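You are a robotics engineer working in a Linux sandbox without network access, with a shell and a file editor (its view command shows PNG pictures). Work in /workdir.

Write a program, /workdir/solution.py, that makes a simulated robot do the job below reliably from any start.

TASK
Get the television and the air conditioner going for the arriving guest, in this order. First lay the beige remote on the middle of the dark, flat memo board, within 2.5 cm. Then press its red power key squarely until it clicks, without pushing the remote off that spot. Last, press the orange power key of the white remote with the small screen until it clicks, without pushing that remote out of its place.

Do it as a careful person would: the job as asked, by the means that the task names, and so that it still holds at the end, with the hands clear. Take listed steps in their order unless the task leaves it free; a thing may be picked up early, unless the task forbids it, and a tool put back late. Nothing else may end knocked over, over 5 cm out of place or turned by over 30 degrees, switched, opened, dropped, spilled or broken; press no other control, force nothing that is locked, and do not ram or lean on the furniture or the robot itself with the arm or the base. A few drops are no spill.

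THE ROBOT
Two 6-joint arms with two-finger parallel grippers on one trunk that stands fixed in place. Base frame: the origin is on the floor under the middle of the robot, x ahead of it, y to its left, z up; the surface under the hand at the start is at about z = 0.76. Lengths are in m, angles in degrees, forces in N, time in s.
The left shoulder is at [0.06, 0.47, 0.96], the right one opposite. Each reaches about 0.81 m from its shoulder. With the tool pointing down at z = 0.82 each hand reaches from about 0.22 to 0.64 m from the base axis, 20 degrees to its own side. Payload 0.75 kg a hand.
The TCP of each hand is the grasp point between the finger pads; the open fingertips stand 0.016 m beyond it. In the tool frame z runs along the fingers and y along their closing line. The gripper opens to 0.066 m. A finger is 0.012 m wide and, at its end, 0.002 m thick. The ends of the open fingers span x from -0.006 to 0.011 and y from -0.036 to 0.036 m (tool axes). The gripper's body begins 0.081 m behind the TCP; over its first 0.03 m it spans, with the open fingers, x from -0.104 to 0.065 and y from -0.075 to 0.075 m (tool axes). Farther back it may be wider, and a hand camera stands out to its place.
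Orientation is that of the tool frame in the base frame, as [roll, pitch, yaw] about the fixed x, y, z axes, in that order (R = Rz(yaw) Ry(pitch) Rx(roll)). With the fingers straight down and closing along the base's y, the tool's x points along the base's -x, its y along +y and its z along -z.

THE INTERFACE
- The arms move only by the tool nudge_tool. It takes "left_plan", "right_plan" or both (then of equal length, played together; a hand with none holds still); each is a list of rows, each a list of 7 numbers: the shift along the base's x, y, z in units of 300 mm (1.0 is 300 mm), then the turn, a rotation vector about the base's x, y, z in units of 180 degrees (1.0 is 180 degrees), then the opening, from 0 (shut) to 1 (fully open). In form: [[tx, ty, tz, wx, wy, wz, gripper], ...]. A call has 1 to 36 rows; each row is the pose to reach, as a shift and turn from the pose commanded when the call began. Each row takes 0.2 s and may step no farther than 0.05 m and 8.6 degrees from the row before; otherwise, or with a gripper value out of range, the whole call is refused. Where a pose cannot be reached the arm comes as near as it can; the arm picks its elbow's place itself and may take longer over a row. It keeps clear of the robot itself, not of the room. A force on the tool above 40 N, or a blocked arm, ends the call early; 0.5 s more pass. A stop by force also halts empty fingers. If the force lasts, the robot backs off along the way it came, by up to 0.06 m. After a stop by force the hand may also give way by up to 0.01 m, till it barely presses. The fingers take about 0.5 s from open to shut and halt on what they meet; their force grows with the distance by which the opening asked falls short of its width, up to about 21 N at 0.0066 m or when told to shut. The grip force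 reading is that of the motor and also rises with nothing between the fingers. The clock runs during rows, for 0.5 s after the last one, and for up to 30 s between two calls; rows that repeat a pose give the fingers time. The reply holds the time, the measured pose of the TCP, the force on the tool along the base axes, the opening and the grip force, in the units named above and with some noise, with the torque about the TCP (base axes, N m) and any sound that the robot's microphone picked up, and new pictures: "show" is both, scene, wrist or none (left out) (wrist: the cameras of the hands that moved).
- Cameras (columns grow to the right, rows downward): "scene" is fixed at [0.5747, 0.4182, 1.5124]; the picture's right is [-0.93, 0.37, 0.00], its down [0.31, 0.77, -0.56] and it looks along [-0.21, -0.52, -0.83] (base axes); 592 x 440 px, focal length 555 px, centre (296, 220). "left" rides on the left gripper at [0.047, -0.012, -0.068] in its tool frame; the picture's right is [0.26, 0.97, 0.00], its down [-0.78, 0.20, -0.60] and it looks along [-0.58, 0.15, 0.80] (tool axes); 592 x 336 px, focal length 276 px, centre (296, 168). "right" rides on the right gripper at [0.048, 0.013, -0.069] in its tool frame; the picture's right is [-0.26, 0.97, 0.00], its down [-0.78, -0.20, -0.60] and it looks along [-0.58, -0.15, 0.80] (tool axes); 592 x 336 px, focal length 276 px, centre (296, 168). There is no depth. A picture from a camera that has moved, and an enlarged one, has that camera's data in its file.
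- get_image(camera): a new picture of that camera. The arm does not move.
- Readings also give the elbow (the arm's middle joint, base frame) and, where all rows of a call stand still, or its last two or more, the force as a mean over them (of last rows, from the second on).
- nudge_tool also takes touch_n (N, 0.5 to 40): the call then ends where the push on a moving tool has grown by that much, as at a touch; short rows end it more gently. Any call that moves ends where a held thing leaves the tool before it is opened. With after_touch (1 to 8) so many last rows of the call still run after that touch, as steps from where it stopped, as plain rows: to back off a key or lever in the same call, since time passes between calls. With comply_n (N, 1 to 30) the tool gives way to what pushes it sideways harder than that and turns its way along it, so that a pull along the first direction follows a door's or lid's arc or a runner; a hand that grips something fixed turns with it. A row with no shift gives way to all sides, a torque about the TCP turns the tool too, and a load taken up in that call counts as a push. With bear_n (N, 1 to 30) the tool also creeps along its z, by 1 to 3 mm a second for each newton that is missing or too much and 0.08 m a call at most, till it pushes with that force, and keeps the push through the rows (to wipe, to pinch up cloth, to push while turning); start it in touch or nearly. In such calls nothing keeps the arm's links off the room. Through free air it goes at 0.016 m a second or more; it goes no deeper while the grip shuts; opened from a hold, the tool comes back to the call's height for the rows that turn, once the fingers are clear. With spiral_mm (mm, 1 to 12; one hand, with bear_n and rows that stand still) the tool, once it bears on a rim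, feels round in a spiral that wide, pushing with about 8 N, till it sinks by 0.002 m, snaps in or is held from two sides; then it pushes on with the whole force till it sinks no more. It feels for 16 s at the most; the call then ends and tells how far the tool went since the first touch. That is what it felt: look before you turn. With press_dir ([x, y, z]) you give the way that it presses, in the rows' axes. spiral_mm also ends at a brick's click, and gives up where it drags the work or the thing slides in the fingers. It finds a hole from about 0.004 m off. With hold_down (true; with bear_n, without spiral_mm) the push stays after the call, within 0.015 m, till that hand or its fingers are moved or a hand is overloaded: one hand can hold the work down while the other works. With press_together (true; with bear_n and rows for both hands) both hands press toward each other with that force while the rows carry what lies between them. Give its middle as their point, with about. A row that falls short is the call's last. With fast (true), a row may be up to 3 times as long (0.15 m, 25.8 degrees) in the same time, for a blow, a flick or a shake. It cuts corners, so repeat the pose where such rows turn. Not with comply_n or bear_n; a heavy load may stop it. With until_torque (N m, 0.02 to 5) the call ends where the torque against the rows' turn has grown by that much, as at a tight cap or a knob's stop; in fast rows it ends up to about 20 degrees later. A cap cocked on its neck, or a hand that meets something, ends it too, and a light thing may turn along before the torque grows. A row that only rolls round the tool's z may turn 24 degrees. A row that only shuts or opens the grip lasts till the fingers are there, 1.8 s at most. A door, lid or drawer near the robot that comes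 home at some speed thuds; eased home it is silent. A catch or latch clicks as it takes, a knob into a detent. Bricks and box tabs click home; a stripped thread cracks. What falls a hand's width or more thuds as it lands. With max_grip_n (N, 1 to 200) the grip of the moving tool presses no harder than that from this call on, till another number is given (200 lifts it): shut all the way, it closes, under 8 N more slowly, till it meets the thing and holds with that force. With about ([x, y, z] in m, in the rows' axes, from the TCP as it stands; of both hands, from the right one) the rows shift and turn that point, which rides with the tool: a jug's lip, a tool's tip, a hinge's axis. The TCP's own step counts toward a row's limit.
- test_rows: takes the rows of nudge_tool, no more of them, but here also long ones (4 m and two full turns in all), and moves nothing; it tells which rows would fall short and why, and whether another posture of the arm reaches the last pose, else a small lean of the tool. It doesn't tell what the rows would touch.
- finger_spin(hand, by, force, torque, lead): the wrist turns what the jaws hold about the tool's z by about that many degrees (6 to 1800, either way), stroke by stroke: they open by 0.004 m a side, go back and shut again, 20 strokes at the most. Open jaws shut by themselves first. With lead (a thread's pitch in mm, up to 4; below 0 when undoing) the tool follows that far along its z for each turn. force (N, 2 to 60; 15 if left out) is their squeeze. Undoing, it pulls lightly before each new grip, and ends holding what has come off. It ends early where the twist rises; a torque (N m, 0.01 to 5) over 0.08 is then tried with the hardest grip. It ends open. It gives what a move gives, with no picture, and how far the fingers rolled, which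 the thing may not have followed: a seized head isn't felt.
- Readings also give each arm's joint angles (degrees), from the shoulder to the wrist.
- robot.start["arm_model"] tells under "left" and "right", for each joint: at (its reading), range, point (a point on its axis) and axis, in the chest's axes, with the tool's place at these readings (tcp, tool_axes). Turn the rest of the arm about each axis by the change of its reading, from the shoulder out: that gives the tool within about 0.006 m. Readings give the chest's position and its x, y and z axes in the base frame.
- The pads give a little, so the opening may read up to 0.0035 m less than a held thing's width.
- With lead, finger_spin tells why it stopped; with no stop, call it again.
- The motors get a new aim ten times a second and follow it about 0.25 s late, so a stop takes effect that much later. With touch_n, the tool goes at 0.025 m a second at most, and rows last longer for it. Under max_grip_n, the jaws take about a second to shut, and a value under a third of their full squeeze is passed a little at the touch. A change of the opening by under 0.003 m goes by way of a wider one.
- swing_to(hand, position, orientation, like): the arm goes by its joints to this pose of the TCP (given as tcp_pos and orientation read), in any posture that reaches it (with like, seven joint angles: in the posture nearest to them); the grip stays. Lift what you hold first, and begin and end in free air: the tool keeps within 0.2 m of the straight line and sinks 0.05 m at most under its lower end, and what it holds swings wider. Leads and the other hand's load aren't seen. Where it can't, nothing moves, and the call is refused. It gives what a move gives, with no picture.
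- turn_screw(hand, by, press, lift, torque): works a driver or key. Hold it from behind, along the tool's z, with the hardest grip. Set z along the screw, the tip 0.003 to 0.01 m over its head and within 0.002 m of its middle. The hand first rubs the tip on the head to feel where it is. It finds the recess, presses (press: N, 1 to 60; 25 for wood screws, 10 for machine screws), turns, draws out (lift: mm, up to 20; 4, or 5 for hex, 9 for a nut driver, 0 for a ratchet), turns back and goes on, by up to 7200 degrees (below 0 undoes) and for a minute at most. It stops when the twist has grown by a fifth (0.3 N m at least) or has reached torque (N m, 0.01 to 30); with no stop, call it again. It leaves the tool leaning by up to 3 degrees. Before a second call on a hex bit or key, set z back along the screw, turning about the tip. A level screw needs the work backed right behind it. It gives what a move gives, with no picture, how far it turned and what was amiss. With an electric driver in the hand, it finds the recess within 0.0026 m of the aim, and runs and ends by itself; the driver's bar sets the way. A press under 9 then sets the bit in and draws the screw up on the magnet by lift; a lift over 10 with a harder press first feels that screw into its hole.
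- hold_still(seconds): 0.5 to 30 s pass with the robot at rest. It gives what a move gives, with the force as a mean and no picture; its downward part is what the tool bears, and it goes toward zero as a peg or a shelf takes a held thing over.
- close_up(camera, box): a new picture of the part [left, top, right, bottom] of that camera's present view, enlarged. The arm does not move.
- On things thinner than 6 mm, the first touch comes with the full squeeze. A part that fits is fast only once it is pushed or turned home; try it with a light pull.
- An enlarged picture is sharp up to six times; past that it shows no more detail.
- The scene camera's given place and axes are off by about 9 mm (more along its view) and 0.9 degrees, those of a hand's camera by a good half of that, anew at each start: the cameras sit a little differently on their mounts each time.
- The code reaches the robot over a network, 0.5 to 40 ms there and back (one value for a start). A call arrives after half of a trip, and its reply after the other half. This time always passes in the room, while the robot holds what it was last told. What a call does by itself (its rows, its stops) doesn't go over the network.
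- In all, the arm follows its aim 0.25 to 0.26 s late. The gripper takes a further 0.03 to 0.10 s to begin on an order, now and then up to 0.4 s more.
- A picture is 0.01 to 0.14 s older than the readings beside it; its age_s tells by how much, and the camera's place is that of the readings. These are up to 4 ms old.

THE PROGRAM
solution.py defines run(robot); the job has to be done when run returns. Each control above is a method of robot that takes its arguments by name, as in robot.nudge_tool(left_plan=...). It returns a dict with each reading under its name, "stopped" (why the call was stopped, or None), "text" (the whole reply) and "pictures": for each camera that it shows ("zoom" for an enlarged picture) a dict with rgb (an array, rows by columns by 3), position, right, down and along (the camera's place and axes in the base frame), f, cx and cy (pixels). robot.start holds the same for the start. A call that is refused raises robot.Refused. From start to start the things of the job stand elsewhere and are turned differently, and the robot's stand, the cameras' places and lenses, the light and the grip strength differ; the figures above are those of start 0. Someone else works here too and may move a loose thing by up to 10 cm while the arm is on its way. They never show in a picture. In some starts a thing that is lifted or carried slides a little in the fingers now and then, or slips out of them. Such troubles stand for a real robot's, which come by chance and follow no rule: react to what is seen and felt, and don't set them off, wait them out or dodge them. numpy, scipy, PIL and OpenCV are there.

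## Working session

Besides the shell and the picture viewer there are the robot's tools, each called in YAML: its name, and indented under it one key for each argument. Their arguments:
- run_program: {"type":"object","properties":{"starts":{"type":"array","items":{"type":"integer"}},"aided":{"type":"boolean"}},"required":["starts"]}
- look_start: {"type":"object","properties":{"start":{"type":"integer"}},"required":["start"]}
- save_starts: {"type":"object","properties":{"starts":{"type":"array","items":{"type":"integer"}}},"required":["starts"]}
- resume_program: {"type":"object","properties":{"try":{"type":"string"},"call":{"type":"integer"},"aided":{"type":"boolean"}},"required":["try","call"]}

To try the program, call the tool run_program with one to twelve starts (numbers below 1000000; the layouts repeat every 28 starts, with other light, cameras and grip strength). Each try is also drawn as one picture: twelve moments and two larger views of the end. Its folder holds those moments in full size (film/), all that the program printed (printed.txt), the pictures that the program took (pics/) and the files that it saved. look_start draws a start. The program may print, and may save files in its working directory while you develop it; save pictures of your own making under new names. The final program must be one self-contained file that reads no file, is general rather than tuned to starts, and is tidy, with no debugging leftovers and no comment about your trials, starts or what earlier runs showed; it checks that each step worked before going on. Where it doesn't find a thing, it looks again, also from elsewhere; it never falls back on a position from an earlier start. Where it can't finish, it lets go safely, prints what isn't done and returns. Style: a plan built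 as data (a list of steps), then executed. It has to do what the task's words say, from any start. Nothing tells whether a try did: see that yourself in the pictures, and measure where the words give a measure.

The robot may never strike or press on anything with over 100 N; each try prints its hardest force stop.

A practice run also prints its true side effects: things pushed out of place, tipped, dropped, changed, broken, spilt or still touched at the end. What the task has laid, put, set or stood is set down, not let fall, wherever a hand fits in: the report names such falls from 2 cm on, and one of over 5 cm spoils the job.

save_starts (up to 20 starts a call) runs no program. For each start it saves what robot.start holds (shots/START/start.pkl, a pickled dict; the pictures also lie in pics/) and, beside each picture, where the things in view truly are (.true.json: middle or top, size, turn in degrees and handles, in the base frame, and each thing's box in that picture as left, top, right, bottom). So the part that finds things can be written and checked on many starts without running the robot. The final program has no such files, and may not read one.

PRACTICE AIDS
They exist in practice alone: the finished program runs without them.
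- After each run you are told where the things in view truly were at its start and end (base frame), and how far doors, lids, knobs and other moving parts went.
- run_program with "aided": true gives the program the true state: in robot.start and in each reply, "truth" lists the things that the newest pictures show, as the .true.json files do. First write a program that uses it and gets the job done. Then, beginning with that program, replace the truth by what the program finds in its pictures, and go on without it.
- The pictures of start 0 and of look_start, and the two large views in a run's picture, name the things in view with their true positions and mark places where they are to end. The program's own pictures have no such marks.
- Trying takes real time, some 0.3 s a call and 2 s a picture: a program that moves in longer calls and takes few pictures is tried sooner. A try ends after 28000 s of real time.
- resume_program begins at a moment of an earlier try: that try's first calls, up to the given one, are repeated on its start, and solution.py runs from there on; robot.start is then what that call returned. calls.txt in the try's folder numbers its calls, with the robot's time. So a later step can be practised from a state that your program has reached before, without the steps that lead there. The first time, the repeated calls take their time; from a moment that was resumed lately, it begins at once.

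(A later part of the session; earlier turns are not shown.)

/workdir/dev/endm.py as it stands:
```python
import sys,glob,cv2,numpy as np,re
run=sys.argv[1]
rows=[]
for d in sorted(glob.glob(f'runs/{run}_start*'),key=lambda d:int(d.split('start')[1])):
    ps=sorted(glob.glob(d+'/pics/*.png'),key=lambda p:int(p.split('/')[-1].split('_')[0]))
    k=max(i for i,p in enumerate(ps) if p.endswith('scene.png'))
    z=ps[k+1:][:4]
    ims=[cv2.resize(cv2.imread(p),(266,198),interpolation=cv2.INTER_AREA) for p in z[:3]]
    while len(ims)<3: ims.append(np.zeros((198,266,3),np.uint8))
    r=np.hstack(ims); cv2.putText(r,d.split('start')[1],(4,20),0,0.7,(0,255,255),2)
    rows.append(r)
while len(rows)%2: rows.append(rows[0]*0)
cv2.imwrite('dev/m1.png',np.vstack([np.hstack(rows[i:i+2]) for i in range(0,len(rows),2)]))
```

run_program:
  starts: [317,318,319,320,321,322,323,324,325,326]

```text
start 317: the program ran to its end; ended at 361 s after 182 calls; force stops 0; side effects: none; picture: runs/036_start317/film.png
truly, at the start (base frame, m): TV remote middle [0.597, -0.104, 0.768], turned 90.0 degrees; memo board middle [0.532, -0.004, 0.764], turned 91.0 degrees; TV power key middle [0.66, -0.115, 0.776], slid to -0.0 (shut 0.0, open 0.002); air conditioner power key middle [0.599, 0.123, 0.778], slid to -0.0 (shut 0.0, open 0.002); air conditioner remote middle [0.568, 0.125, 0.769], turned 69.0 degrees; lid middle [0.35, 0.22, 0.931], turned 70.0 degrees; night light middle [0.315, 0.06, 0.835], turned 90.0 degrees; lid middle [0.345, 0.29, 0.931], turned 85.0 degrees; water bottle middle [0.35, 0.22, 0.847], turned 70.0 degrees; lid middle [0.35, 0.36, 0.931], turned 100.0 degrees; water bottle middle [0.345, 0.29, 0.847], turned 85.0 degrees; wooden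 tray middle [0.46, -0.415, 0.791], turned 90.0 degrees; water bottle middle [0.35, 0.36, 0.847], turned 100.0 degrees; lid middle [0.345, 0.43, 0.931], turned 115.0 degrees; channel down key middle [0.633, -0.116, 0.776], slid to -0.0 (shut 0.0, open 0.002); last channel key middle [0.633, -0.104, 0.776], slid to -0.0 (shut 0.0, open 0.002)
truly, at the end (base frame, m): TV remote middle [0.533, -0.006, 0.775], turned -48.0 degrees; memo board middle [0.532, -0.004, 0.764], turned 91.0 degrees; TV power key middle [0.479, -0.04, 0.784], slid to -0.0 (shut 0.0, open 0.002); air conditioner power key middle [0.6, 0.123, 0.778], slid to -0.0 (shut 0.0, open 0.002); air conditioner remote middle [0.568, 0.125, 0.769], turned 69.0 degrees; lid middle [0.345, 0.43, 0.931], turned 115.0 degrees; lid middle [0.35, 0.36, 0.931], turned 100.0 degrees; lid middle [0.355, 0.54, 0.867], turned 90.0 degrees; lid middle [0.345, 0.29, 0.931], turned 85.0 degrees; water bottle middle [0.345, 0.43, 0.847], turned 115.0 degrees; water bottle middle [0.35, 0.36, 0.847], turned 100.0 degrees; tea tin middle [0.355, 0.54, 0.816], turned 90.0 degrees; lid middle [0.35, 0.22, 0.931], turned 70.0 degrees; water bottle middle [0.345, 0.29, 0.847], turned 85.0 degrees; water bottle middle [0.35, 0.22, 0.847], turned 70.0 degrees; wooden tray middle [0.46, -0.415, 0.791], turned 90.0 degrees
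truly, parts that move: TV power key slides from 0 (shut) to 2 (open) mm: -0 at the start, -0 to 1.5 on the way, -0 at the end; air conditioner power key slides from 0 (shut) to 2 (open) mm: -0 at the start, -0 to 1.5 on the way, -0 at the end; channel down key slides from 0 (shut) to 2 (open) mm: -0 at the start, -0 to -0 on the way, -0 at the end; last channel key slides from 0 (shut) to 2 (open) mm: -0 at the start, -0 to -0 on the way, -0 at the end; cooler key slides from 0 (shut) to 2 (open) mm: -0 at the start, -0 to -0 on the way, -0 at the end; warmer key slides from 0 (shut) to 2 (open) mm: -0 at the start, -0 to -0 on the way, -0 at the end; fan speed key slides from 0 (shut) to 2 (open) mm: -0 at the start, -0 to -0 on the way, -0 at the end; TV remote key 0 slides from 0 (shut) to 2 (open) mm: -0 at the start, -0 to -0 on the way, -0 at the end
Next: align the hands with the scene camera
Next: lay the beige remote on the middle of the memo board
Next: lay the beige remote on the middle of the memo board
Setback: the right arm was stopped: stopped in row 24 (right hand): the held thing left the tool; the commanded pose is now the measured one
Next: lay the beige remote on the middle of the memo board
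Next: press the red power key of the beige remote
Next: press the orange power key of the white remote
Done: the beige remote lies on the memo board and both power keys have clicked.

start 318: the program ran to its end; ended at 265 s after 110 calls; force stops 0; side effects: none; picture: runs/036_start318/film.png
truly, at the start (base frame, m): TV remote middle [0.562, -0.103, 0.768], turned 90.0 degrees; memo board middle [0.48, 0.002, 0.764], turned 90.0 degrees; TV power key middle [0.625, -0.114, 0.776], slid to -0.0 (shut 0.0, open 0.002); air conditioner power key middle [0.582, 0.099, 0.778], slid to -0.0 (shut 0.0, open 0.002); air conditioner remote middle [0.612, 0.107, 0.769], turned -93.0 degrees; lid middle [0.35, 0.22, 0.931], turned 70.0 degrees; night light middle [0.315, 0.06, 0.835], turned 90.0 degrees; water bottle middle [0.35, 0.22, 0.847], turned 70.0 degrees; lid middle [0.345, 0.29, 0.931], turned 85.0 degrees; water bottle middle [0.345, 0.29, 0.847], turned 85.0 degrees; water bottle middle [0.35, 0.36, 0.847], turned 100.0 degrees; display light key middle [0.561, 0.1, 0.778], slid to -0.0 (shut 0.0, open 0.002); sleep key middle [0.562, 0.119, 0.778], slid to -0.0 (shut 0.0, open 0.002); mode key middle [0.583, 0.118, 0.778], slid to -0.0 (shut 0.0, open 0.002); swing key middle [0.601, 0.098, 0.778], slid to -0.0 (shut 0.0, open 0.002); fan speed key middle [0.602, 0.117, 0.778], slid to -0.0 (shut 0.0, open 0.002)
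truly, at the end (base frame, m): TV remote middle [0.484, 0.006, 0.775], turned 149.0 degrees; memo board middle [0.48, 0.002, 0.764], turned 90.0 degrees; TV power key middle [0.525, 0.055, 0.784], slid to -0.0 (shut 0.0, open 0.002); air conditioner power key middle [0.582, 0.099, 0.778], slid to -0.0 (shut 0.0, open 0.002); air conditioner remote middle [0.612, 0.107, 0.769], turned -93.0 degrees; lid middle [0.345, 0.29, 0.931], turned 85.0 degrees; water bottle middle [0.35, 0.36, 0.847], turned 100.0 degrees; lid middle [0.35, 0.22, 0.931], turned 70.0 degrees; water bottle middle [0.345, 0.29, 0.847], turned 85.0 degrees; water bottle middle [0.35, 0.22, 0.847], turned 70.0 degrees; wooden tray middle [0.46, -0.415, 0.791], turned 90.0 degrees
truly, parts that move: TV power key slides from 0 (shut) to 2 (open) mm: -0 at the start, -0 to 1.5 on the way, -0 at the end; air conditioner power key slides from 0 (shut) to 2 (open) mm: -0 at the start, -0 to 1.5 on the way, -0 at the end; display light key slides from 0 (shut) to 2 (open) mm: -0 at the start, -0 to -0 on the way, -0 at the end; sleep key slides from 0 (shut) to 2 (open) mm: -0 at the start, -0 to -0 on the way, -0 at the end; mode key slides from 0 (shut) to 2 (open) mm: -0 at the start, -0 to -0 on the way, -0 at the end; swing key slides from 0 (shut) to 2 (open) mm: -0 at the start, -0 to -0 on the way, -0 at the end; fan speed key slides from 0 (shut) to 2 (open) mm: -0 at the start, -0 to -0 on the way, -0 at the end; TV remote key 0 slides from 0 (shut) to 2 (open) mm: -0 at the start, -0 to -0 on the way, -0 at the end
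Next: align the hands with the scene camera
Next: lay the beige remote on the middle of the memo board
Next: press the red power key of the beige remote
Next: press the orange power key of the white remote
Done: the beige remote lies on the memo board and both power keys have clicked.

start 319: the program ran to its end; ended at 239 s after 111 calls; force stops 0; side effects: none; picture: runs/036_start319/film.png
truly, at the start (base frame, m): TV remote middle [0.487, -0.198, 0.768], turned 90.0 degrees; memo board middle [0.512, -0.061, 0.764], turned 71.0 degrees; TV power key middle [0.55, -0.209, 0.776], slid to -0.0 (shut 0.0, open 0.002); air conditioner power key middle [0.514, 0.123, 0.778], slid to -0.0 (shut 0.0, open 0.002); air conditioner remote middle [0.483, 0.125, 0.769], turned 70.0 degrees; lid middle [0.35, 0.17, 0.931], turned 70.0 degrees; lid middle [0.345, 0.24, 0.931], turned 85.0 degrees; water bottle middle [0.35, 0.17, 0.847], turned 70.0 degrees; night light middle [0.315, 0.01, 0.835], turned 90.0 degrees; water bottle middle [0.345, 0.24, 0.847], turned 85.0 degrees; lid middle [0.35, 0.31, 0.931], turned 100.0 degrees; TV remote key 0 middle [0.451, -0.198, 0.776], slid to -0.0 (shut 0.0, open 0.002); TV remote key 9 middle [0.468, -0.21, 0.776], slid to -0.0 (shut 0.0, open 0.002); TV remote key 8 middle [0.468, -0.198, 0.776], slid to -0.0 (shut 0.0, open 0.002); TV remote key 7 middle [0.468, -0.187, 0.776], slid to -0.0 (shut 0.0, open 0.002); TV remote key 6 middle [0.485, -0.21, 0.776], slid to -0.0 (shut 0.0, open 0.002)
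truly, at the end (base frame, m): TV remote middle [0.52, -0.065, 0.775], turned -90.0 degrees; memo board middle [0.512, -0.061, 0.764], turned 70.0 degrees; TV power key middle [0.457, -0.054, 0.784], slid to -0.0 (shut 0.0, open 0.002); air conditioner power key middle [0.515, 0.124, 0.778], slid to -0.0 (shut 0.0, open 0.002); air conditioner remote middle [0.483, 0.125, 0.769], turned 70.0 degrees; lid middle [0.345, 0.24, 0.931], turned 85.0 degrees; water bottle middle [0.35, 0.31, 0.847], turned 100.0 degrees; lid middle [0.35, 0.17, 0.931], turned 70.0 degrees; water bottle middle [0.345, 0.24, 0.847], turned 85.0 degrees; wooden tray middle [0.46, -0.465, 0.791], turned 90.0 degrees; water bottle middle [0.35, 0.17, 0.847], turned 70.0 degrees
truly, parts that move: TV power key slides from 0 (shut) to 2 (open) mm: -0 at the start, -0 to 1.5 on the way, -0 at the end; air conditioner power key slides from 0 (shut) to 2 (open) mm: -0 at the start, -0 to 1.5 on the way, -0 at the end; TV remote key 0 slides from 0 (shut) to 2 (open) mm: -0 at the start, -0 to -0 on the way, -0 at the end; TV remote key 9 slides from 0 (shut) to 2 (open) mm: -0 at the start, -0 to -0 on the way, -0 at the end; TV remote key 8 slides from 0 (shut) to 2 (open) mm: -0 at the start, -0 to -0 on the way, -0 at the end; TV remote key 7 slides from 0 (shut) to 2 (open) mm: -0 at the start, -0 to -0 on the way, -0 at the end; TV remote key 6 slides from 0 (shut) to 2 (open) mm: -0 at the start, -0 to -0 on the way, -0 at the end; cooler key slides from 0 (shut) to 2 (open) mm: -0 at the start, -0 to -0 on the way, -0 at the end
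Next: align the hands with the scene camera
Next: lay the beige remote on the middle of the memo board
Next: press the red power key of the beige remote
Next: press the orange power key of the white remote
Done: the beige remote lies on the memo board and both power keys have clicked.

start 320: the program ran to its end; ended at 274 s after 126 calls; force stops 0; side effects: none; picture: runs/036_start320/film.png
truly, at the start (base frame, m): TV remote middle [0.409, -0.186, 0.768], turned 90.0 degrees; memo board middle [0.527, -0.039, 0.764], turned -74.0 degrees; TV power key middle [0.472, -0.197, 0.776], slid to -0.0 (shut 0.0, open 0.002); air conditioner power key middle [0.512, 0.139, 0.778], slid to -0.0 (shut 0.0, open 0.002); air conditioner remote middle [0.487, 0.12, 0.769], turned 109.0 degrees; lid middle [0.35, 0.17, 0.931], turned 70.0 degrees; lid middle [0.345, 0.24, 0.931], turned 85.0 degrees; TV remote key 9 middle [0.39, -0.198, 0.776], slid to -0.0 (shut 0.0, open 0.002); TV remote key 6 middle [0.407, -0.198, 0.776], slid to -0.0 (shut 0.0, open 0.002); TV remote key 3 middle [0.424, -0.198, 0.776], slid to -0.0 (shut 0.0, open 0.002); TV remote key 8 middle [0.39, -0.186, 0.776], slid to -0.0 (shut 0.0, open 0.002); TV remote key 5 middle [0.407, -0.186, 0.776], slid to -0.0 (shut 0.0, open 0.002); TV remote key 2 middle [0.424, -0.186, 0.776], slid to -0.0 (shut 0.0, open 0.002); channel down key middle [0.445, -0.198, 0.776], slid to -0.0 (shut 0.0, open 0.002); TV remote key 7 middle [0.39, -0.175, 0.776], slid to -0.0 (shut 0.0, open 0.002); TV remote key 4 middle [0.407, -0.175, 0.776], slid to -0.0 (shut 0.0, open 0.002)
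truly, at the end (base frame, m): TV remote middle [0.53, -0.036, 0.775], turned -54.0 degrees; memo board middle [0.527, -0.039, 0.764], turned -74.0 degrees; TV power key middle [0.473, -0.065, 0.784], slid to -0.0 (shut 0.0, open 0.002); air conditioner power key middle [0.512, 0.138, 0.778], slid to -0.0 (shut 0.0, open 0.002); air conditioner remote middle [0.487, 0.12, 0.769], turned 109.0 degrees; lid middle [0.345, 0.38, 0.931], turned 115.0 degrees; lid middle [0.35, 0.31, 0.931], turned 100.0 degrees; lid middle [0.355, 0.49, 0.867], turned 90.0 degrees; water bottle middle [0.345, 0.38, 0.847], turned 115.0 degrees; lid middle [0.345, 0.24, 0.931], turned 85.0 degrees; tea tin middle [0.355, 0.49, 0.816], turned 90.0 degrees; water bottle middle [0.35, 0.31, 0.847], turned 100.0 degrees; lid middle [0.35, 0.17, 0.931], turned 70.0 degrees; water bottle middle [0.345, 0.24, 0.847], turned 85.0 degrees; wooden tray middle [0.46, -0.465, 0.791], turned 90.0 degrees; water bottle middle [0.35, 0.17, 0.847], turned 70.0 degrees
truly, parts that move: TV power key slides from 0 (shut) to 2 (open) mm: -0 at the start, -0 to 1.5 on the way, -0 at the end; air conditioner power key slides from 0 (shut) to 2 (open) mm: -0 at the start, -0 to 1.5 on the way, -0 at the end; TV remote key 9 slides from 0 (shut) to 2 (open) mm: -0 at the start, -0 to -0 on the way, -0 at the end; TV remote key 6 slides from 0 (shut) to 2 (open) mm: -0 at the start, -0 to -0 on the way, -0 at the end; TV remote key 3 slides from 0 (shut) to 2 (open) mm: -0 at the start, -0 to -0 on the way, -0 at the end; TV remote key 8 slides from 0 (shut) to 2 (open) mm: -0 at the start, -0 to -0 on the way, -0 at the end; TV remote key 5 slides from 0 (shut) to 2 (open) mm: -0 at the start, -0 to -0 on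 the way, -0 at the end; TV remote key 2 slides from 0 (shut) to 2 (open) mm: -0 at the start, -0 to -0 on the way, -0 at the end
Next: align the hands with the scene camera
Next: lay the beige remote on the middle of the memo board
Next: press the red power key of the beige remote
Next: press the red power key of the beige remote
Next: press the orange power key of the white remote
Done: the beige remote lies on the memo board and both power keys have clicked.

start 321: the program ran to its end; ended at 308 s after 152 calls; force stops 0; side effects: none; picture: runs/036_start321/film.png
truly, at the start (base frame, m): TV remote middle [0.566, -0.132, 0.768], turned 90.0 degrees; memo board middle [0.52, 0.0, 0.764], turned 90.0 degrees; TV power key middle [0.629, -0.143, 0.776], slid to -0.0 (shut 0.0, open 0.002); air conditioner power key middle [0.55, 0.132, 0.778], slid to -0.0 (shut 0.0, open 0.002); air conditioner remote middle [0.525, 0.151, 0.769], turned 35.0 degrees; lid middle [0.35, 0.22, 0.931], turned 70.0 degrees; lid middle [0.345, 0.29, 0.931], turned 85.0 degrees; night light middle [0.315, 0.06, 0.835], turned 90.0 degrees; water bottle middle [0.35, 0.22, 0.847], turned 70.0 degrees; lid middle [0.35, 0.36, 0.931], turned 100.0 degrees; water bottle middle [0.345, 0.29, 0.847], turned 85.0 degrees; TV remote key 0 middle [0.53, -0.132, 0.776], slid to -0.0 (shut 0.0, open 0.002); water bottle middle [0.35, 0.36, 0.847], turned 100.0 degrees; TV remote key 9 middle [0.547, -0.144, 0.776], slid to -0.0 (shut 0.0, open 0.002); lid middle [0.345, 0.43, 0.931], turned 115.0 degrees; cooler key middle [0.513, 0.152, 0.778], slid to -0.0 (shut 0.0, open 0.002)
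truly, at the end (base frame, m): TV remote middle [0.522, 0.003, 0.775], turned -50.0 degrees; memo board middle [0.52, 0.0, 0.764], turned 90.0 degrees; TV power key middle [0.467, -0.029, 0.784], slid to -0.0 (shut 0.0, open 0.002); air conditioner power key middle [0.55, 0.131, 0.778], slid to -0.0 (shut 0.0, open 0.002); air conditioner remote middle [0.525, 0.151, 0.769], turned 35.0 degrees; lid middle [0.345, 0.43, 0.931], turned 115.0 degrees; lid middle [0.35, 0.36, 0.931], turned 100.0 degrees; lid middle [0.345, 0.29, 0.931], turned 85.0 degrees; lid middle [0.355, 0.54, 0.867], turned 90.0 degrees; water bottle middle [0.345, 0.43, 0.847], turned 115.0 degrees; water bottle middle [0.35, 0.36, 0.847], turned 100.0 degrees; lid middle [0.35, 0.22, 0.931], turned 70.0 degrees; tea tin middle [0.355, 0.54, 0.816], turned 90.0 degrees; water bottle middle [0.345, 0.29, 0.847], turned 85.0 degrees; water bottle middle [0.35, 0.22, 0.847], turned 70.0 degrees; wooden tray middle [0.46, -0.415, 0.791], turned 90.0 degrees
truly, parts that move: TV power key slides from 0 (shut) to 2 (open) mm: -0 at the start, -0 to 1.5 on the way, -0 at the end; air conditioner power key slides from 0 (shut) to 2 (open) mm: -0 at the start, -0 to 1.5 on the way, -0 at the end; TV remote key 0 slides from 0 (shut) to 2 (open) mm: -0 at the start, -0 to -0 on the way, -0 at the end; TV remote key 9 slides from 0 (shut) to 2 (open) mm: -0 at the start, -0 to -0 on the way, -0 at the end; cooler key slides from 0 (shut) to 2 (open) mm: -0 at the start, -0 to -0 on the way, -0 at the end; fan speed key slides from 0 (shut) to 2 (open) mm: -0 at the start, -0 to -0 on the way, -0 at the end; warmer key slides from 0 (shut) to 2 (open) mm: -0 at the start, -0 to -0 on the way, -0 at the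 end; TV remote key 7 slides from 0 (shut) to 2 (open) mm: -0 at the start, -0 to -0 on the way, -0 at the end
Next: align the hands with the scene camera
Next: lay the beige remote on the middle of the memo board
Next: lay the beige remote on the middle of the memo board
Next: press the red power key of the beige remote
Next: press the orange power key of the white remote
Done: the beige remote lies on the memo board and both power keys have clicked.

start 322: the program ran to its end; ended at 253 s after 105 calls; force stops 0; side effects: none; picture: runs/036_start322/film.png
truly, at the start (base frame, m): TV remote middle [0.624, -0.155, 0.768], turned 90.0 degrees; memo board middle [0.432, 0.006, 0.764], turned -66.0 degrees; TV power key middle [0.687, -0.166, 0.776], slid to -0.0 (shut 0.0, open 0.002); air conditioner power key middle [0.615, 0.14, 0.778], slid to -0.0 (shut 0.0, open 0.002); air conditioner remote middle [0.634, 0.115, 0.769], turned -161.0 degrees; lid middle [0.35, 0.22, 0.931], turned 70.0 degrees; lid middle [0.345, 0.29, 0.931], turned 85.0 degrees; water bottle middle [0.35, 0.22, 0.847], turned 70.0 degrees; lid middle [0.35, 0.36, 0.931], turned 100.0 degrees; water bottle middle [0.345, 0.29, 0.847], turned 85.0 degrees; night light middle [0.315, 0.06, 0.835], turned 90.0 degrees; water bottle middle [0.35, 0.36, 0.847], turned 100.0 degrees; lid middle [0.345, 0.43, 0.931], turned 115.0 degrees; water bottle middle [0.345, 0.43, 0.847], turned 115.0 degrees; display light key middle [0.608, 0.16, 0.778], slid to -0.0 (shut 0.0, open 0.002); sleep key middle [0.626, 0.166, 0.778], slid to -0.0 (shut 0.0, open 0.002)
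truly, at the end (base frame, m): TV remote middle [0.432, 0.009, 0.775], turned 144.0 degrees; memo board middle [0.432, 0.006, 0.764], turned -66.0 degrees; TV power key middle [0.477, 0.053, 0.784], slid to -0.0 (shut 0.0, open 0.002); air conditioner power key middle [0.616, 0.14, 0.778], slid to -0.0 (shut 0.0, open 0.002); air conditioner remote middle [0.635, 0.115, 0.769], turned -161.0 degrees; lid middle [0.345, 0.43, 0.931], turned 115.0 degrees; lid middle [0.35, 0.36, 0.931], turned 100.0 degrees; lid middle [0.345, 0.29, 0.931], turned 85.0 degrees; lid middle [0.355, 0.54, 0.867], turned 90.0 degrees; water bottle middle [0.345, 0.43, 0.847], turned 115.0 degrees; water bottle middle [0.35, 0.36, 0.847], turned 100.0 degrees; lid middle [0.35, 0.22, 0.931], turned 70.0 degrees; tea tin middle [0.355, 0.54, 0.816], turned 90.0 degrees; water bottle middle [0.345, 0.29, 0.847], turned 85.0 degrees; water bottle middle [0.35, 0.22, 0.847], turned 70.0 degrees; wooden tray middle [0.46, -0.415, 0.791], turned 90.0 degrees
truly, parts that move: TV power key slides from 0 (shut) to 2 (open) mm: -0 at the start, -0 to 1.5 on the way, -0 at the end; air conditioner power key slides from 0 (shut) to 2 (open) mm: -0 at the start, -0 to 1.5 on the way, -0 at the end; display light key slides from 0 (shut) to 2 (open) mm: -0 at the start, -0 to -0 on the way, -0 at the end; sleep key slides from 0 (shut) to 2 (open) mm: -0 at the start, -0 to -0 on the way, -0 at the end; swing key slides from 0 (shut) to 2 (open) mm: -0 at the start, -0 to -0 on the way, -0 at the end; last channel key slides from 0 (shut) to 2 (open) mm: -0 at the start, -0 to -0 on the way, -0 at the end; channel down key slides from 0 (shut) to 2 (open) mm: -0 at the start, -0 to -0 on the way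, -0 at the end; volume down key slides from 0 (shut) to 2 (open) mm: -0 at the start, -0 to -0 on the way, -0 at the end
Next: align the hands with the scene camera
Next: lay the beige remote on the middle of the memo board
Next: press the red power key of the beige remote
Next: press the orange power key of the white remote
Done: the beige remote lies on the memo board and both power keys have clicked.

start 323: the program ran to its end; ended at 253 s after 105 calls; force stops 0; side effects: none; picture: runs/036_start323/film.png
truly, at the start (base frame, m): TV remote middle [0.402, -0.05, 0.768], turned 90.0 degrees; memo board middle [0.509, 0.089, 0.764], turned -49.0 degrees; TV power key middle [0.465, -0.06, 0.776], slid to -0.0 (shut 0.0, open 0.002); air conditioner power key middle [0.491, 0.249, 0.778], slid to -0.0 (shut 0.0, open 0.002); air conditioner remote middle [0.519, 0.263, 0.769], turned -80.0 degrees; lid middle [0.35, 0.32, 0.931], turned 70.0 degrees; lid middle [0.345, 0.39, 0.931], turned 85.0 degrees; night light middle [0.315, 0.16, 0.835], turned 90.0 degrees; water bottle middle [0.35, 0.32, 0.847], turned 70.0 degrees; TV remote key 0 middle [0.366, -0.05, 0.776], slid to -0.0 (shut 0.0, open 0.002); TV remote key 9 middle [0.383, -0.061, 0.776], slid to -0.0 (shut 0.0, open 0.002); TV remote key 8 middle [0.383, -0.05, 0.776], slid to -0.0 (shut 0.0, open 0.002); TV remote key 7 middle [0.383, -0.038, 0.776], slid to -0.0 (shut 0.0, open 0.002); TV remote key 6 middle [0.4, -0.061, 0.776], slid to -0.0 (shut 0.0, open 0.002); TV remote key 5 middle [0.4, -0.05, 0.776], slid to -0.0 (shut 0.0, open 0.002); TV remote key 4 middle [0.4, -0.038, 0.776], slid to -0.0 (shut 0.0, open 0.002)
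truly, at the end (base frame, m): TV remote middle [0.512, 0.094, 0.775], turned 141.0 degrees; memo board middle [0.509, 0.089, 0.764], turned -49.0 degrees; TV power key middle [0.56, 0.136, 0.784], slid to -0.0 (shut 0.0, open 0.002); air conditioner power key middle [0.491, 0.249, 0.778], slid to -0.0 (shut 0.0, open 0.002); air conditioner remote middle [0.519, 0.263, 0.769], turned -80.0 degrees; lid middle [0.35, 0.46, 0.931], turned 100.0 degrees; lid middle [0.345, 0.39, 0.931], turned 85.0 degrees; lid middle [0.35, 0.32, 0.931], turned 70.0 degrees; water bottle middle [0.35, 0.46, 0.847], turned 100.0 degrees; water bottle middle [0.345, 0.53, 0.847], turned 115.0 degrees; water bottle middle [0.345, 0.39, 0.847], turned 85.0 degrees; water bottle middle [0.35, 0.32, 0.847], turned 70.0 degrees; night light middle [0.315, 0.16, 0.835], turned 90.0 degrees; plain slipper middle [0.499, 0.49, 0.775]; slipper sleeve middle [0.5, 0.479, 0.769]; wooden tray middle [0.46, -0.315, 0.791], turned 90.0 degrees
truly, parts that move: TV power key slides from 0 (shut) to 2 (open) mm: -0 at the start, -0 to 1.5 on the way, -0 at the end; air conditioner power key slides from 0 (shut) to 2 (open) mm: -0 at the start, -0 to 1.5 on the way, -0 at the end; TV remote key 0 slides from 0 (shut) to 2 (open) mm: -0 at the start, -0 to -0 on the way, -0 at the end; TV remote key 9 slides from 0 (shut) to 2 (open) mm: -0 at the start, -0 to -0 on the way, -0 at the end; TV remote key 8 slides from 0 (shut) to 2 (open) mm: -0 at the start, -0 to -0 on the way, -0 at the end; TV remote key 7 slides from 0 (shut) to 2 (open) mm: -0 at the start, -0 to -0 on the way, -0 at the end; TV remote key 6 slides from 0 (shut) to 2 (open) mm: -0 at the start, -0 to -0 on the way, -0 at the end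; TV remote key 5 slides from 0 (shut) to 2 (open) mm: -0 at the start, -0 to -0 on the way, -0 at the end
Next: align the hands with the scene camera
Next: lay the beige remote on the middle of the memo board
Next: press the red power key of the beige remote
Next: press the orange power key of the white remote
Done: the beige remote lies on the memo board and both power keys have clicked.

start 324: the program ran to its end; ended at 248 s after 103 calls; force stops 0; side effects: none; picture: runs/036_start324/film.png
truly, at the start (base frame, m): TV remote middle [0.579, -0.153, 0.768], turned 90.0 degrees; memo board middle [0.428, -0.001, 0.764], turned -73.0 degrees; air conditioner power key middle [0.656, 0.138, 0.778], slid to -0.0 (shut 0.0, open 0.002); air conditioner remote middle [0.635, 0.114, 0.769], turned 121.0 degrees; lid middle [0.35, 0.22, 0.931], turned 70.0 degrees; night light middle [0.315, 0.06, 0.835], turned 90.0 degrees; lid middle [0.345, 0.29, 0.931], turned 85.0 degrees; water bottle middle [0.35, 0.22, 0.847], turned 70.0 degrees; water bottle middle [0.345, 0.29, 0.847], turned 85.0 degrees; lid middle [0.35, 0.36, 0.931], turned 100.0 degrees; water bottle middle [0.35, 0.36, 0.847], turned 100.0 degrees; lid middle [0.345, 0.43, 0.931], turned 115.0 degrees; water bottle middle [0.345, 0.43, 0.847], turned 115.0 degrees; warmer key middle [0.623, 0.118, 0.778], slid to -0.0 (shut 0.0, open 0.002); cooler key middle [0.633, 0.102, 0.778], slid to -0.0 (shut 0.0, open 0.002); swing key middle [0.64, 0.128, 0.778], slid to -0.0 (shut 0.0, open 0.002)
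truly, at the end (base frame, m): TV remote middle [0.432, 0.0, 0.775], turned 137.0 degrees; memo board middle [0.428, -0.001, 0.764], turned -73.0 degrees; TV power key middle [0.483, 0.038, 0.784], slid to -0.0 (shut 0.0, open 0.002); air conditioner power key middle [0.656, 0.137, 0.778], slid to -0.0 (shut 0.0, open 0.002); air conditioner remote middle [0.635, 0.114, 0.769], turned 121.0 degrees; lid middle [0.345, 0.43, 0.931], turned 115.0 degrees; lid middle [0.35, 0.36, 0.931], turned 100.0 degrees; lid middle [0.345, 0.29, 0.931], turned 85.0 degrees; lid middle [0.355, 0.54, 0.867], turned 90.0 degrees; water bottle middle [0.345, 0.43, 0.847], turned 115.0 degrees; water bottle middle [0.35, 0.36, 0.847], turned 100.0 degrees; tea tin middle [0.355, 0.54, 0.816], turned 90.0 degrees; lid middle [0.35, 0.22, 0.931], turned 70.0 degrees; water bottle middle [0.345, 0.29, 0.847], turned 85.0 degrees; water bottle middle [0.35, 0.22, 0.847], turned 70.0 degrees; mug middle [0.42, 0.67, 0.807], turned 60.0 degrees
truly, parts that move: air conditioner power key slides from 0 (shut) to 2 (open) mm: -0 at the start, -0 to 1.5 on the way, -0 at the end; warmer key slides from 0 (shut) to 2 (open) mm: -0 at the start, -0 to -0 on the way, -0 at the end; cooler key slides from 0 (shut) to 2 (open) mm: -0 at the start, -0 to -0 on the way, -0 at the end; swing key slides from 0 (shut) to 2 (open) mm: -0 at the start, -0 to -0 on the way, -0 at the end; TV power key slides from 0 (shut) to 2 (open) mm: -0 at the start, -0 to 1.5 on the way, -0 at the end; TV remote key 8 slides from 0 (shut) to 2 (open) mm: -0 at the start, -0 to -0 on the way, -0 at the end; TV remote key 7 slides from 0 (shut) to 2 (open) mm: -0 at the start, -0 to -0 on the way, -0 at the end; TV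 remote key 9 slides from 0 (shut) to 2 (open) mm: -0 at the start, -0 to -0 on the way, -0 at the end
Next: align the hands with the scene camera
Next: lay the beige remote on the middle of the memo board
Next: press the red power key of the beige remote
Next: press the orange power key of the white remote
Done: the beige remote lies on the memo board and both power keys have clicked.

start 325: the program ran to its end; ended at 232 s after 111 calls; force stops 0; side effects: none; picture: runs/036_start325/film.png
truly, at the start (base frame, m): TV remote middle [0.517, -0.195, 0.768], turned 90.0 degrees; memo board middle [0.44, -0.048, 0.764], turned -59.0 degrees; TV power key middle [0.58, -0.206, 0.776], slid to -0.0 (shut 0.0, open 0.002); air conditioner power key middle [0.596, 0.044, 0.778], slid to -0.0 (shut 0.0, open 0.002); air conditioner remote middle [0.619, 0.022, 0.769], turned -151.0 degrees; lid middle [0.35, 0.17, 0.931], turned 70.0 degrees; lid middle [0.345, 0.24, 0.931], turned 85.0 degrees; night light middle [0.315, 0.01, 0.835], turned 90.0 degrees; water bottle middle [0.35, 0.17, 0.847], turned 70.0 degrees; water bottle middle [0.345, 0.24, 0.847], turned 85.0 degrees; lid middle [0.35, 0.31, 0.931], turned 100.0 degrees; TV remote key 0 middle [0.481, -0.195, 0.776], slid to -0.0 (shut 0.0, open 0.002); TV remote key 9 middle [0.498, -0.207, 0.776], slid to -0.0 (shut 0.0, open 0.002); TV remote key 8 middle [0.498, -0.195, 0.776], slid to -0.0 (shut 0.0, open 0.002); TV remote key 7 middle [0.498, -0.184, 0.776], slid to -0.0 (shut 0.0, open 0.002); TV remote key 6 middle [0.515, -0.207, 0.776], slid to -0.0 (shut 0.0, open 0.002)
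truly, at the end (base frame, m): TV remote middle [0.445, -0.044, 0.775], turned 131.0 degrees; memo board middle [0.44, -0.048, 0.764], turned -59.0 degrees; TV power key middle [0.499, -0.011, 0.784], slid to -0.0 (shut 0.0, open 0.002); air conditioner power key middle [0.597, 0.043, 0.778], slid to -0.0 (shut 0.0, open 0.002); air conditioner remote middle [0.62, 0.022, 0.769], turned -151.0 degrees; lid middle [0.35, 0.31, 0.931], turned 100.0 degrees; water bottle middle [0.345, 0.38, 0.847], turned 115.0 degrees; lid middle [0.345, 0.24, 0.931], turned 85.0 degrees; water bottle middle [0.35, 0.31, 0.847], turned 100.0 degrees; lid middle [0.35, 0.17, 0.931], turned 70.0 degrees; water bottle middle [0.345, 0.24, 0.847], turned 85.0 degrees; wooden tray middle [0.46, -0.465, 0.791], turned 90.0 degrees; water bottle middle [0.35, 0.17, 0.847], turned 70.0 degrees
truly, parts that move: TV power key slides from 0 (shut) to 2 (open) mm: -0 at the start, -0 to 1.5 on the way, -0 at the end; air conditioner power key slides from 0 (shut) to 2 (open) mm: -0 at the start, -0 to 1.5 on the way, -0 at the end; TV remote key 0 slides from 0 (shut) to 2 (open) mm: -0 at the start, -0 to -0 on the way, -0 at the end; TV remote key 9 slides from 0 (shut) to 2 (open) mm: -0 at the start, -0 to -0 on the way, -0 at the end; TV remote key 8 slides from 0 (shut) to 2 (open) mm: -0 at the start, -0 to -0 on the way, -0 at the end; TV remote key 7 slides from 0 (shut) to 2 (open) mm: -0 at the start, -0 to -0 on the way, -0 at the end; TV remote key 6 slides from 0 (shut) to 2 (open) mm: -0 at the start, -0 to -0 on the way, -0 at the end; display light key slides from 0 (shut) to 2 (open) mm: -0 at the start, -0 to -0 on the way, -0 at the end
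Next: align the hands with the scene camera
Next: lay the beige remote on the middle of the memo board
Next: press the red power key of the beige remote
Next: press the orange power key of the white remote
Done: the beige remote lies on the memo board and both power keys have clicked.

start 326: the program ran to its end; ended at 437 s after 219 calls; force stops 0; side effects: none; picture: runs/036_start326/film.png
truly, at the start (base frame, m): TV remote middle [0.49, -0.1, 0.768], turned 90.0 degrees; memo board middle [0.52, 0.017, 0.764], turned 83.0 degrees; air conditioner power key middle [0.531, 0.209, 0.778], slid to -0.0 (shut 0.0, open 0.002); air conditioner remote middle [0.502, 0.196, 0.769], turned 97.0 degrees; lid middle [0.35, 0.22, 0.931], turned 70.0 degrees; night light middle [0.315, 0.06, 0.835], turned 90.0 degrees; lid middle [0.345, 0.29, 0.931], turned 85.0 degrees; water bottle middle [0.35, 0.22, 0.847], turned 70.0 degrees; lid middle [0.35, 0.36, 0.931], turned 100.0 degrees; water bottle middle [0.345, 0.29, 0.847], turned 85.0 degrees; TV remote key 0 middle [0.454, -0.1, 0.776], slid to -0.0 (shut 0.0, open 0.002); TV remote key 9 middle [0.471, -0.112, 0.776], slid to -0.0 (shut 0.0, open 0.002); TV remote key 8 middle [0.471, -0.1, 0.776], slid to -0.0 (shut 0.0, open 0.002); TV remote key 7 middle [0.471, -0.089, 0.776], slid to -0.0 (shut 0.0, open 0.002); cooler key middle [0.495, 0.186, 0.778], slid to -0.0 (shut 0.0, open 0.002); TV remote key 6 middle [0.488, -0.112, 0.776], slid to -0.0 (shut 0.0, open 0.002)
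truly, at the end (base frame, m): TV remote middle [0.477, 0.061, 0.775], turned -57.0 degrees; memo board middle [0.481, 0.061, 0.764], turned 83.0 degrees; TV power key middle [0.418, 0.035, 0.784], slid to -0.0 (shut 0.0, open 0.002); air conditioner power key middle [0.531, 0.209, 0.778], slid to -0.0 (shut 0.0, open 0.002); air conditioner remote middle [0.502, 0.196, 0.769], turned 97.0 degrees; lid middle [0.35, 0.36, 0.931], turned 100.0 degrees; lid middle [0.345, 0.29, 0.931], turned 85.0 degrees; water bottle middle [0.345, 0.43, 0.847], turned 115.0 degrees; water bottle middle [0.35, 0.36, 0.847], turned 100.0 degrees; lid middle [0.35, 0.22, 0.931], turned 70.0 degrees; water bottle middle [0.345, 0.29, 0.847], turned 85.0 degrees; water bottle middle [0.35, 0.22, 0.847], turned 70.0 degrees; wooden tray middle [0.46, -0.415, 0.791], turned 90.0 degrees
truly, parts that move: air conditioner power key slides from 0 (shut) to 2 (open) mm: -0 at the start, -0 to 1.5 on the way, -0 at the end; TV remote key 0 slides from 0 (shut) to 2 (open) mm: -0 at the start, -0 to -0 on the way, -0 at the end; TV remote key 9 slides from 0 (shut) to 2 (open) mm: -0 at the start, -0 to -0 on the way, -0 at the end; TV remote key 8 slides from 0 (shut) to 2 (open) mm: -0 at the start, -0 to -0 on the way, -0 at the end; TV remote key 7 slides from 0 (shut) to 2 (open) mm: -0 at the start, -0 to -0 on the way, -0 at the end; cooler key slides from 0 (shut) to 2 (open) mm: -0 at the start, -0 to -0 on the way, -0 at the end; TV remote key 6 slides from 0 (shut) to 2 (open) mm: -0 at the start, -0 to -0 on the way, -0 at the end; warmer key slides from 0 (shut) to 2 (open) mm: -0 at the start, -0 to -0 on the way, -0 at the end
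Next: align the hands with the scene camera
Next: lay the beige remote on the middle of the memo board
Next: lay the beige remote on the middle of the memo board
Next: align the hands with the scene camera
Next: lay the beige remote on the middle of the memo board
Next: press the red power key of the beige remote
Next: press the orange power key of the white remote
Done: the beige remote lies on the memo board and both power keys have clicked.
```

```bash
cd /workdir && python3 dev/endm.py 036; ls runs/036_start320; grep -n -i -E "click|sound" runs/036_start320/calls.txt | head; head -c 1500 runs/036_start320/calls.txt
```

```text
calls.txt
film
film.png
pics
printed.txt
solution.py
1 4.2 s nudge_tool
2 8.7 s nudge_tool
3 8.7 s get_image
4 10.2 s close_up
5 15.2 s close_up
6 20.6 s close_up
7 23.2 s close_up
8 28.4 s nudge_tool
9 28.4 s get_image
10 32.8 s get_image
11 34.5 s close_up
12 39.7 s nudge_tool
13 44.2 s nudge_tool
14 44.2 s get_image
15 48.8 s get_image
16 50.3 s close_up
17 55.4 s nudge_tool
18 55.4 s get_image
19 59.8 s close_up
20 64.3 s close_up
21 66.7 s close_up
22 71.8 s nudge_tool
23 77.1 s nudge_tool
24 80.1 s nudge_tool
25 82.4 s nudge_tool
26 82.4 s get_image
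27 84.7 s nudge_tool
28 84.8 s get_image
29 86.9 s nudge_tool
30 86.9 s get_image
31 88.1 s nudge_tool
32 89.3 s nudge_tool
33 89.3 s get_image
34 90.5 s nudge_tool
35 91.6 s nudge_tool
36 92.8 s nudge_tool
37 93.9 s nudge_tool
38 95.0 s nudge_tool
39 96.2 s nudge_tool
40 97.3 s nudge_tool
41 99.3 s nudge_tool
42 99.3 s get_image
43 102.2 s nudge_tool
44 103.9 s nudge_tool
45 103.9 s get_image
46 110.6 s nudge_tool
47 115.9 s nudge_tool
48 118.7 s nudge_tool
49 118.7 s get_image
50 122.4 s nudge_tool
51 124.4 s nudge_tool
52 125.5 s nudge_tool
53 126.6 s nudge_tool
54 127.8 s nudge_tool
55 128.9 s nudge_tool
56 130.1 s nudge_tool
57 131.4 s nudge_tool
58 133.3 s nudge_tool
59 134.9 s nudge_tool
60 137.0 s nudge_tool
61 142.0 s nudge_tool
62 142.0 s get_image
63 147.0 s close_up
64 152.3 s close_up
65 155.0 s close_up
66 157.9 s nudge_tool
67 162.5 s nudge_tool
68 164.4 s nudge_tool
69 164.4 s get_image
70 167.2 s nudge_tool
71 167.2 s get_image
72 169.4 s nudge_tool
73 169.4 s
```

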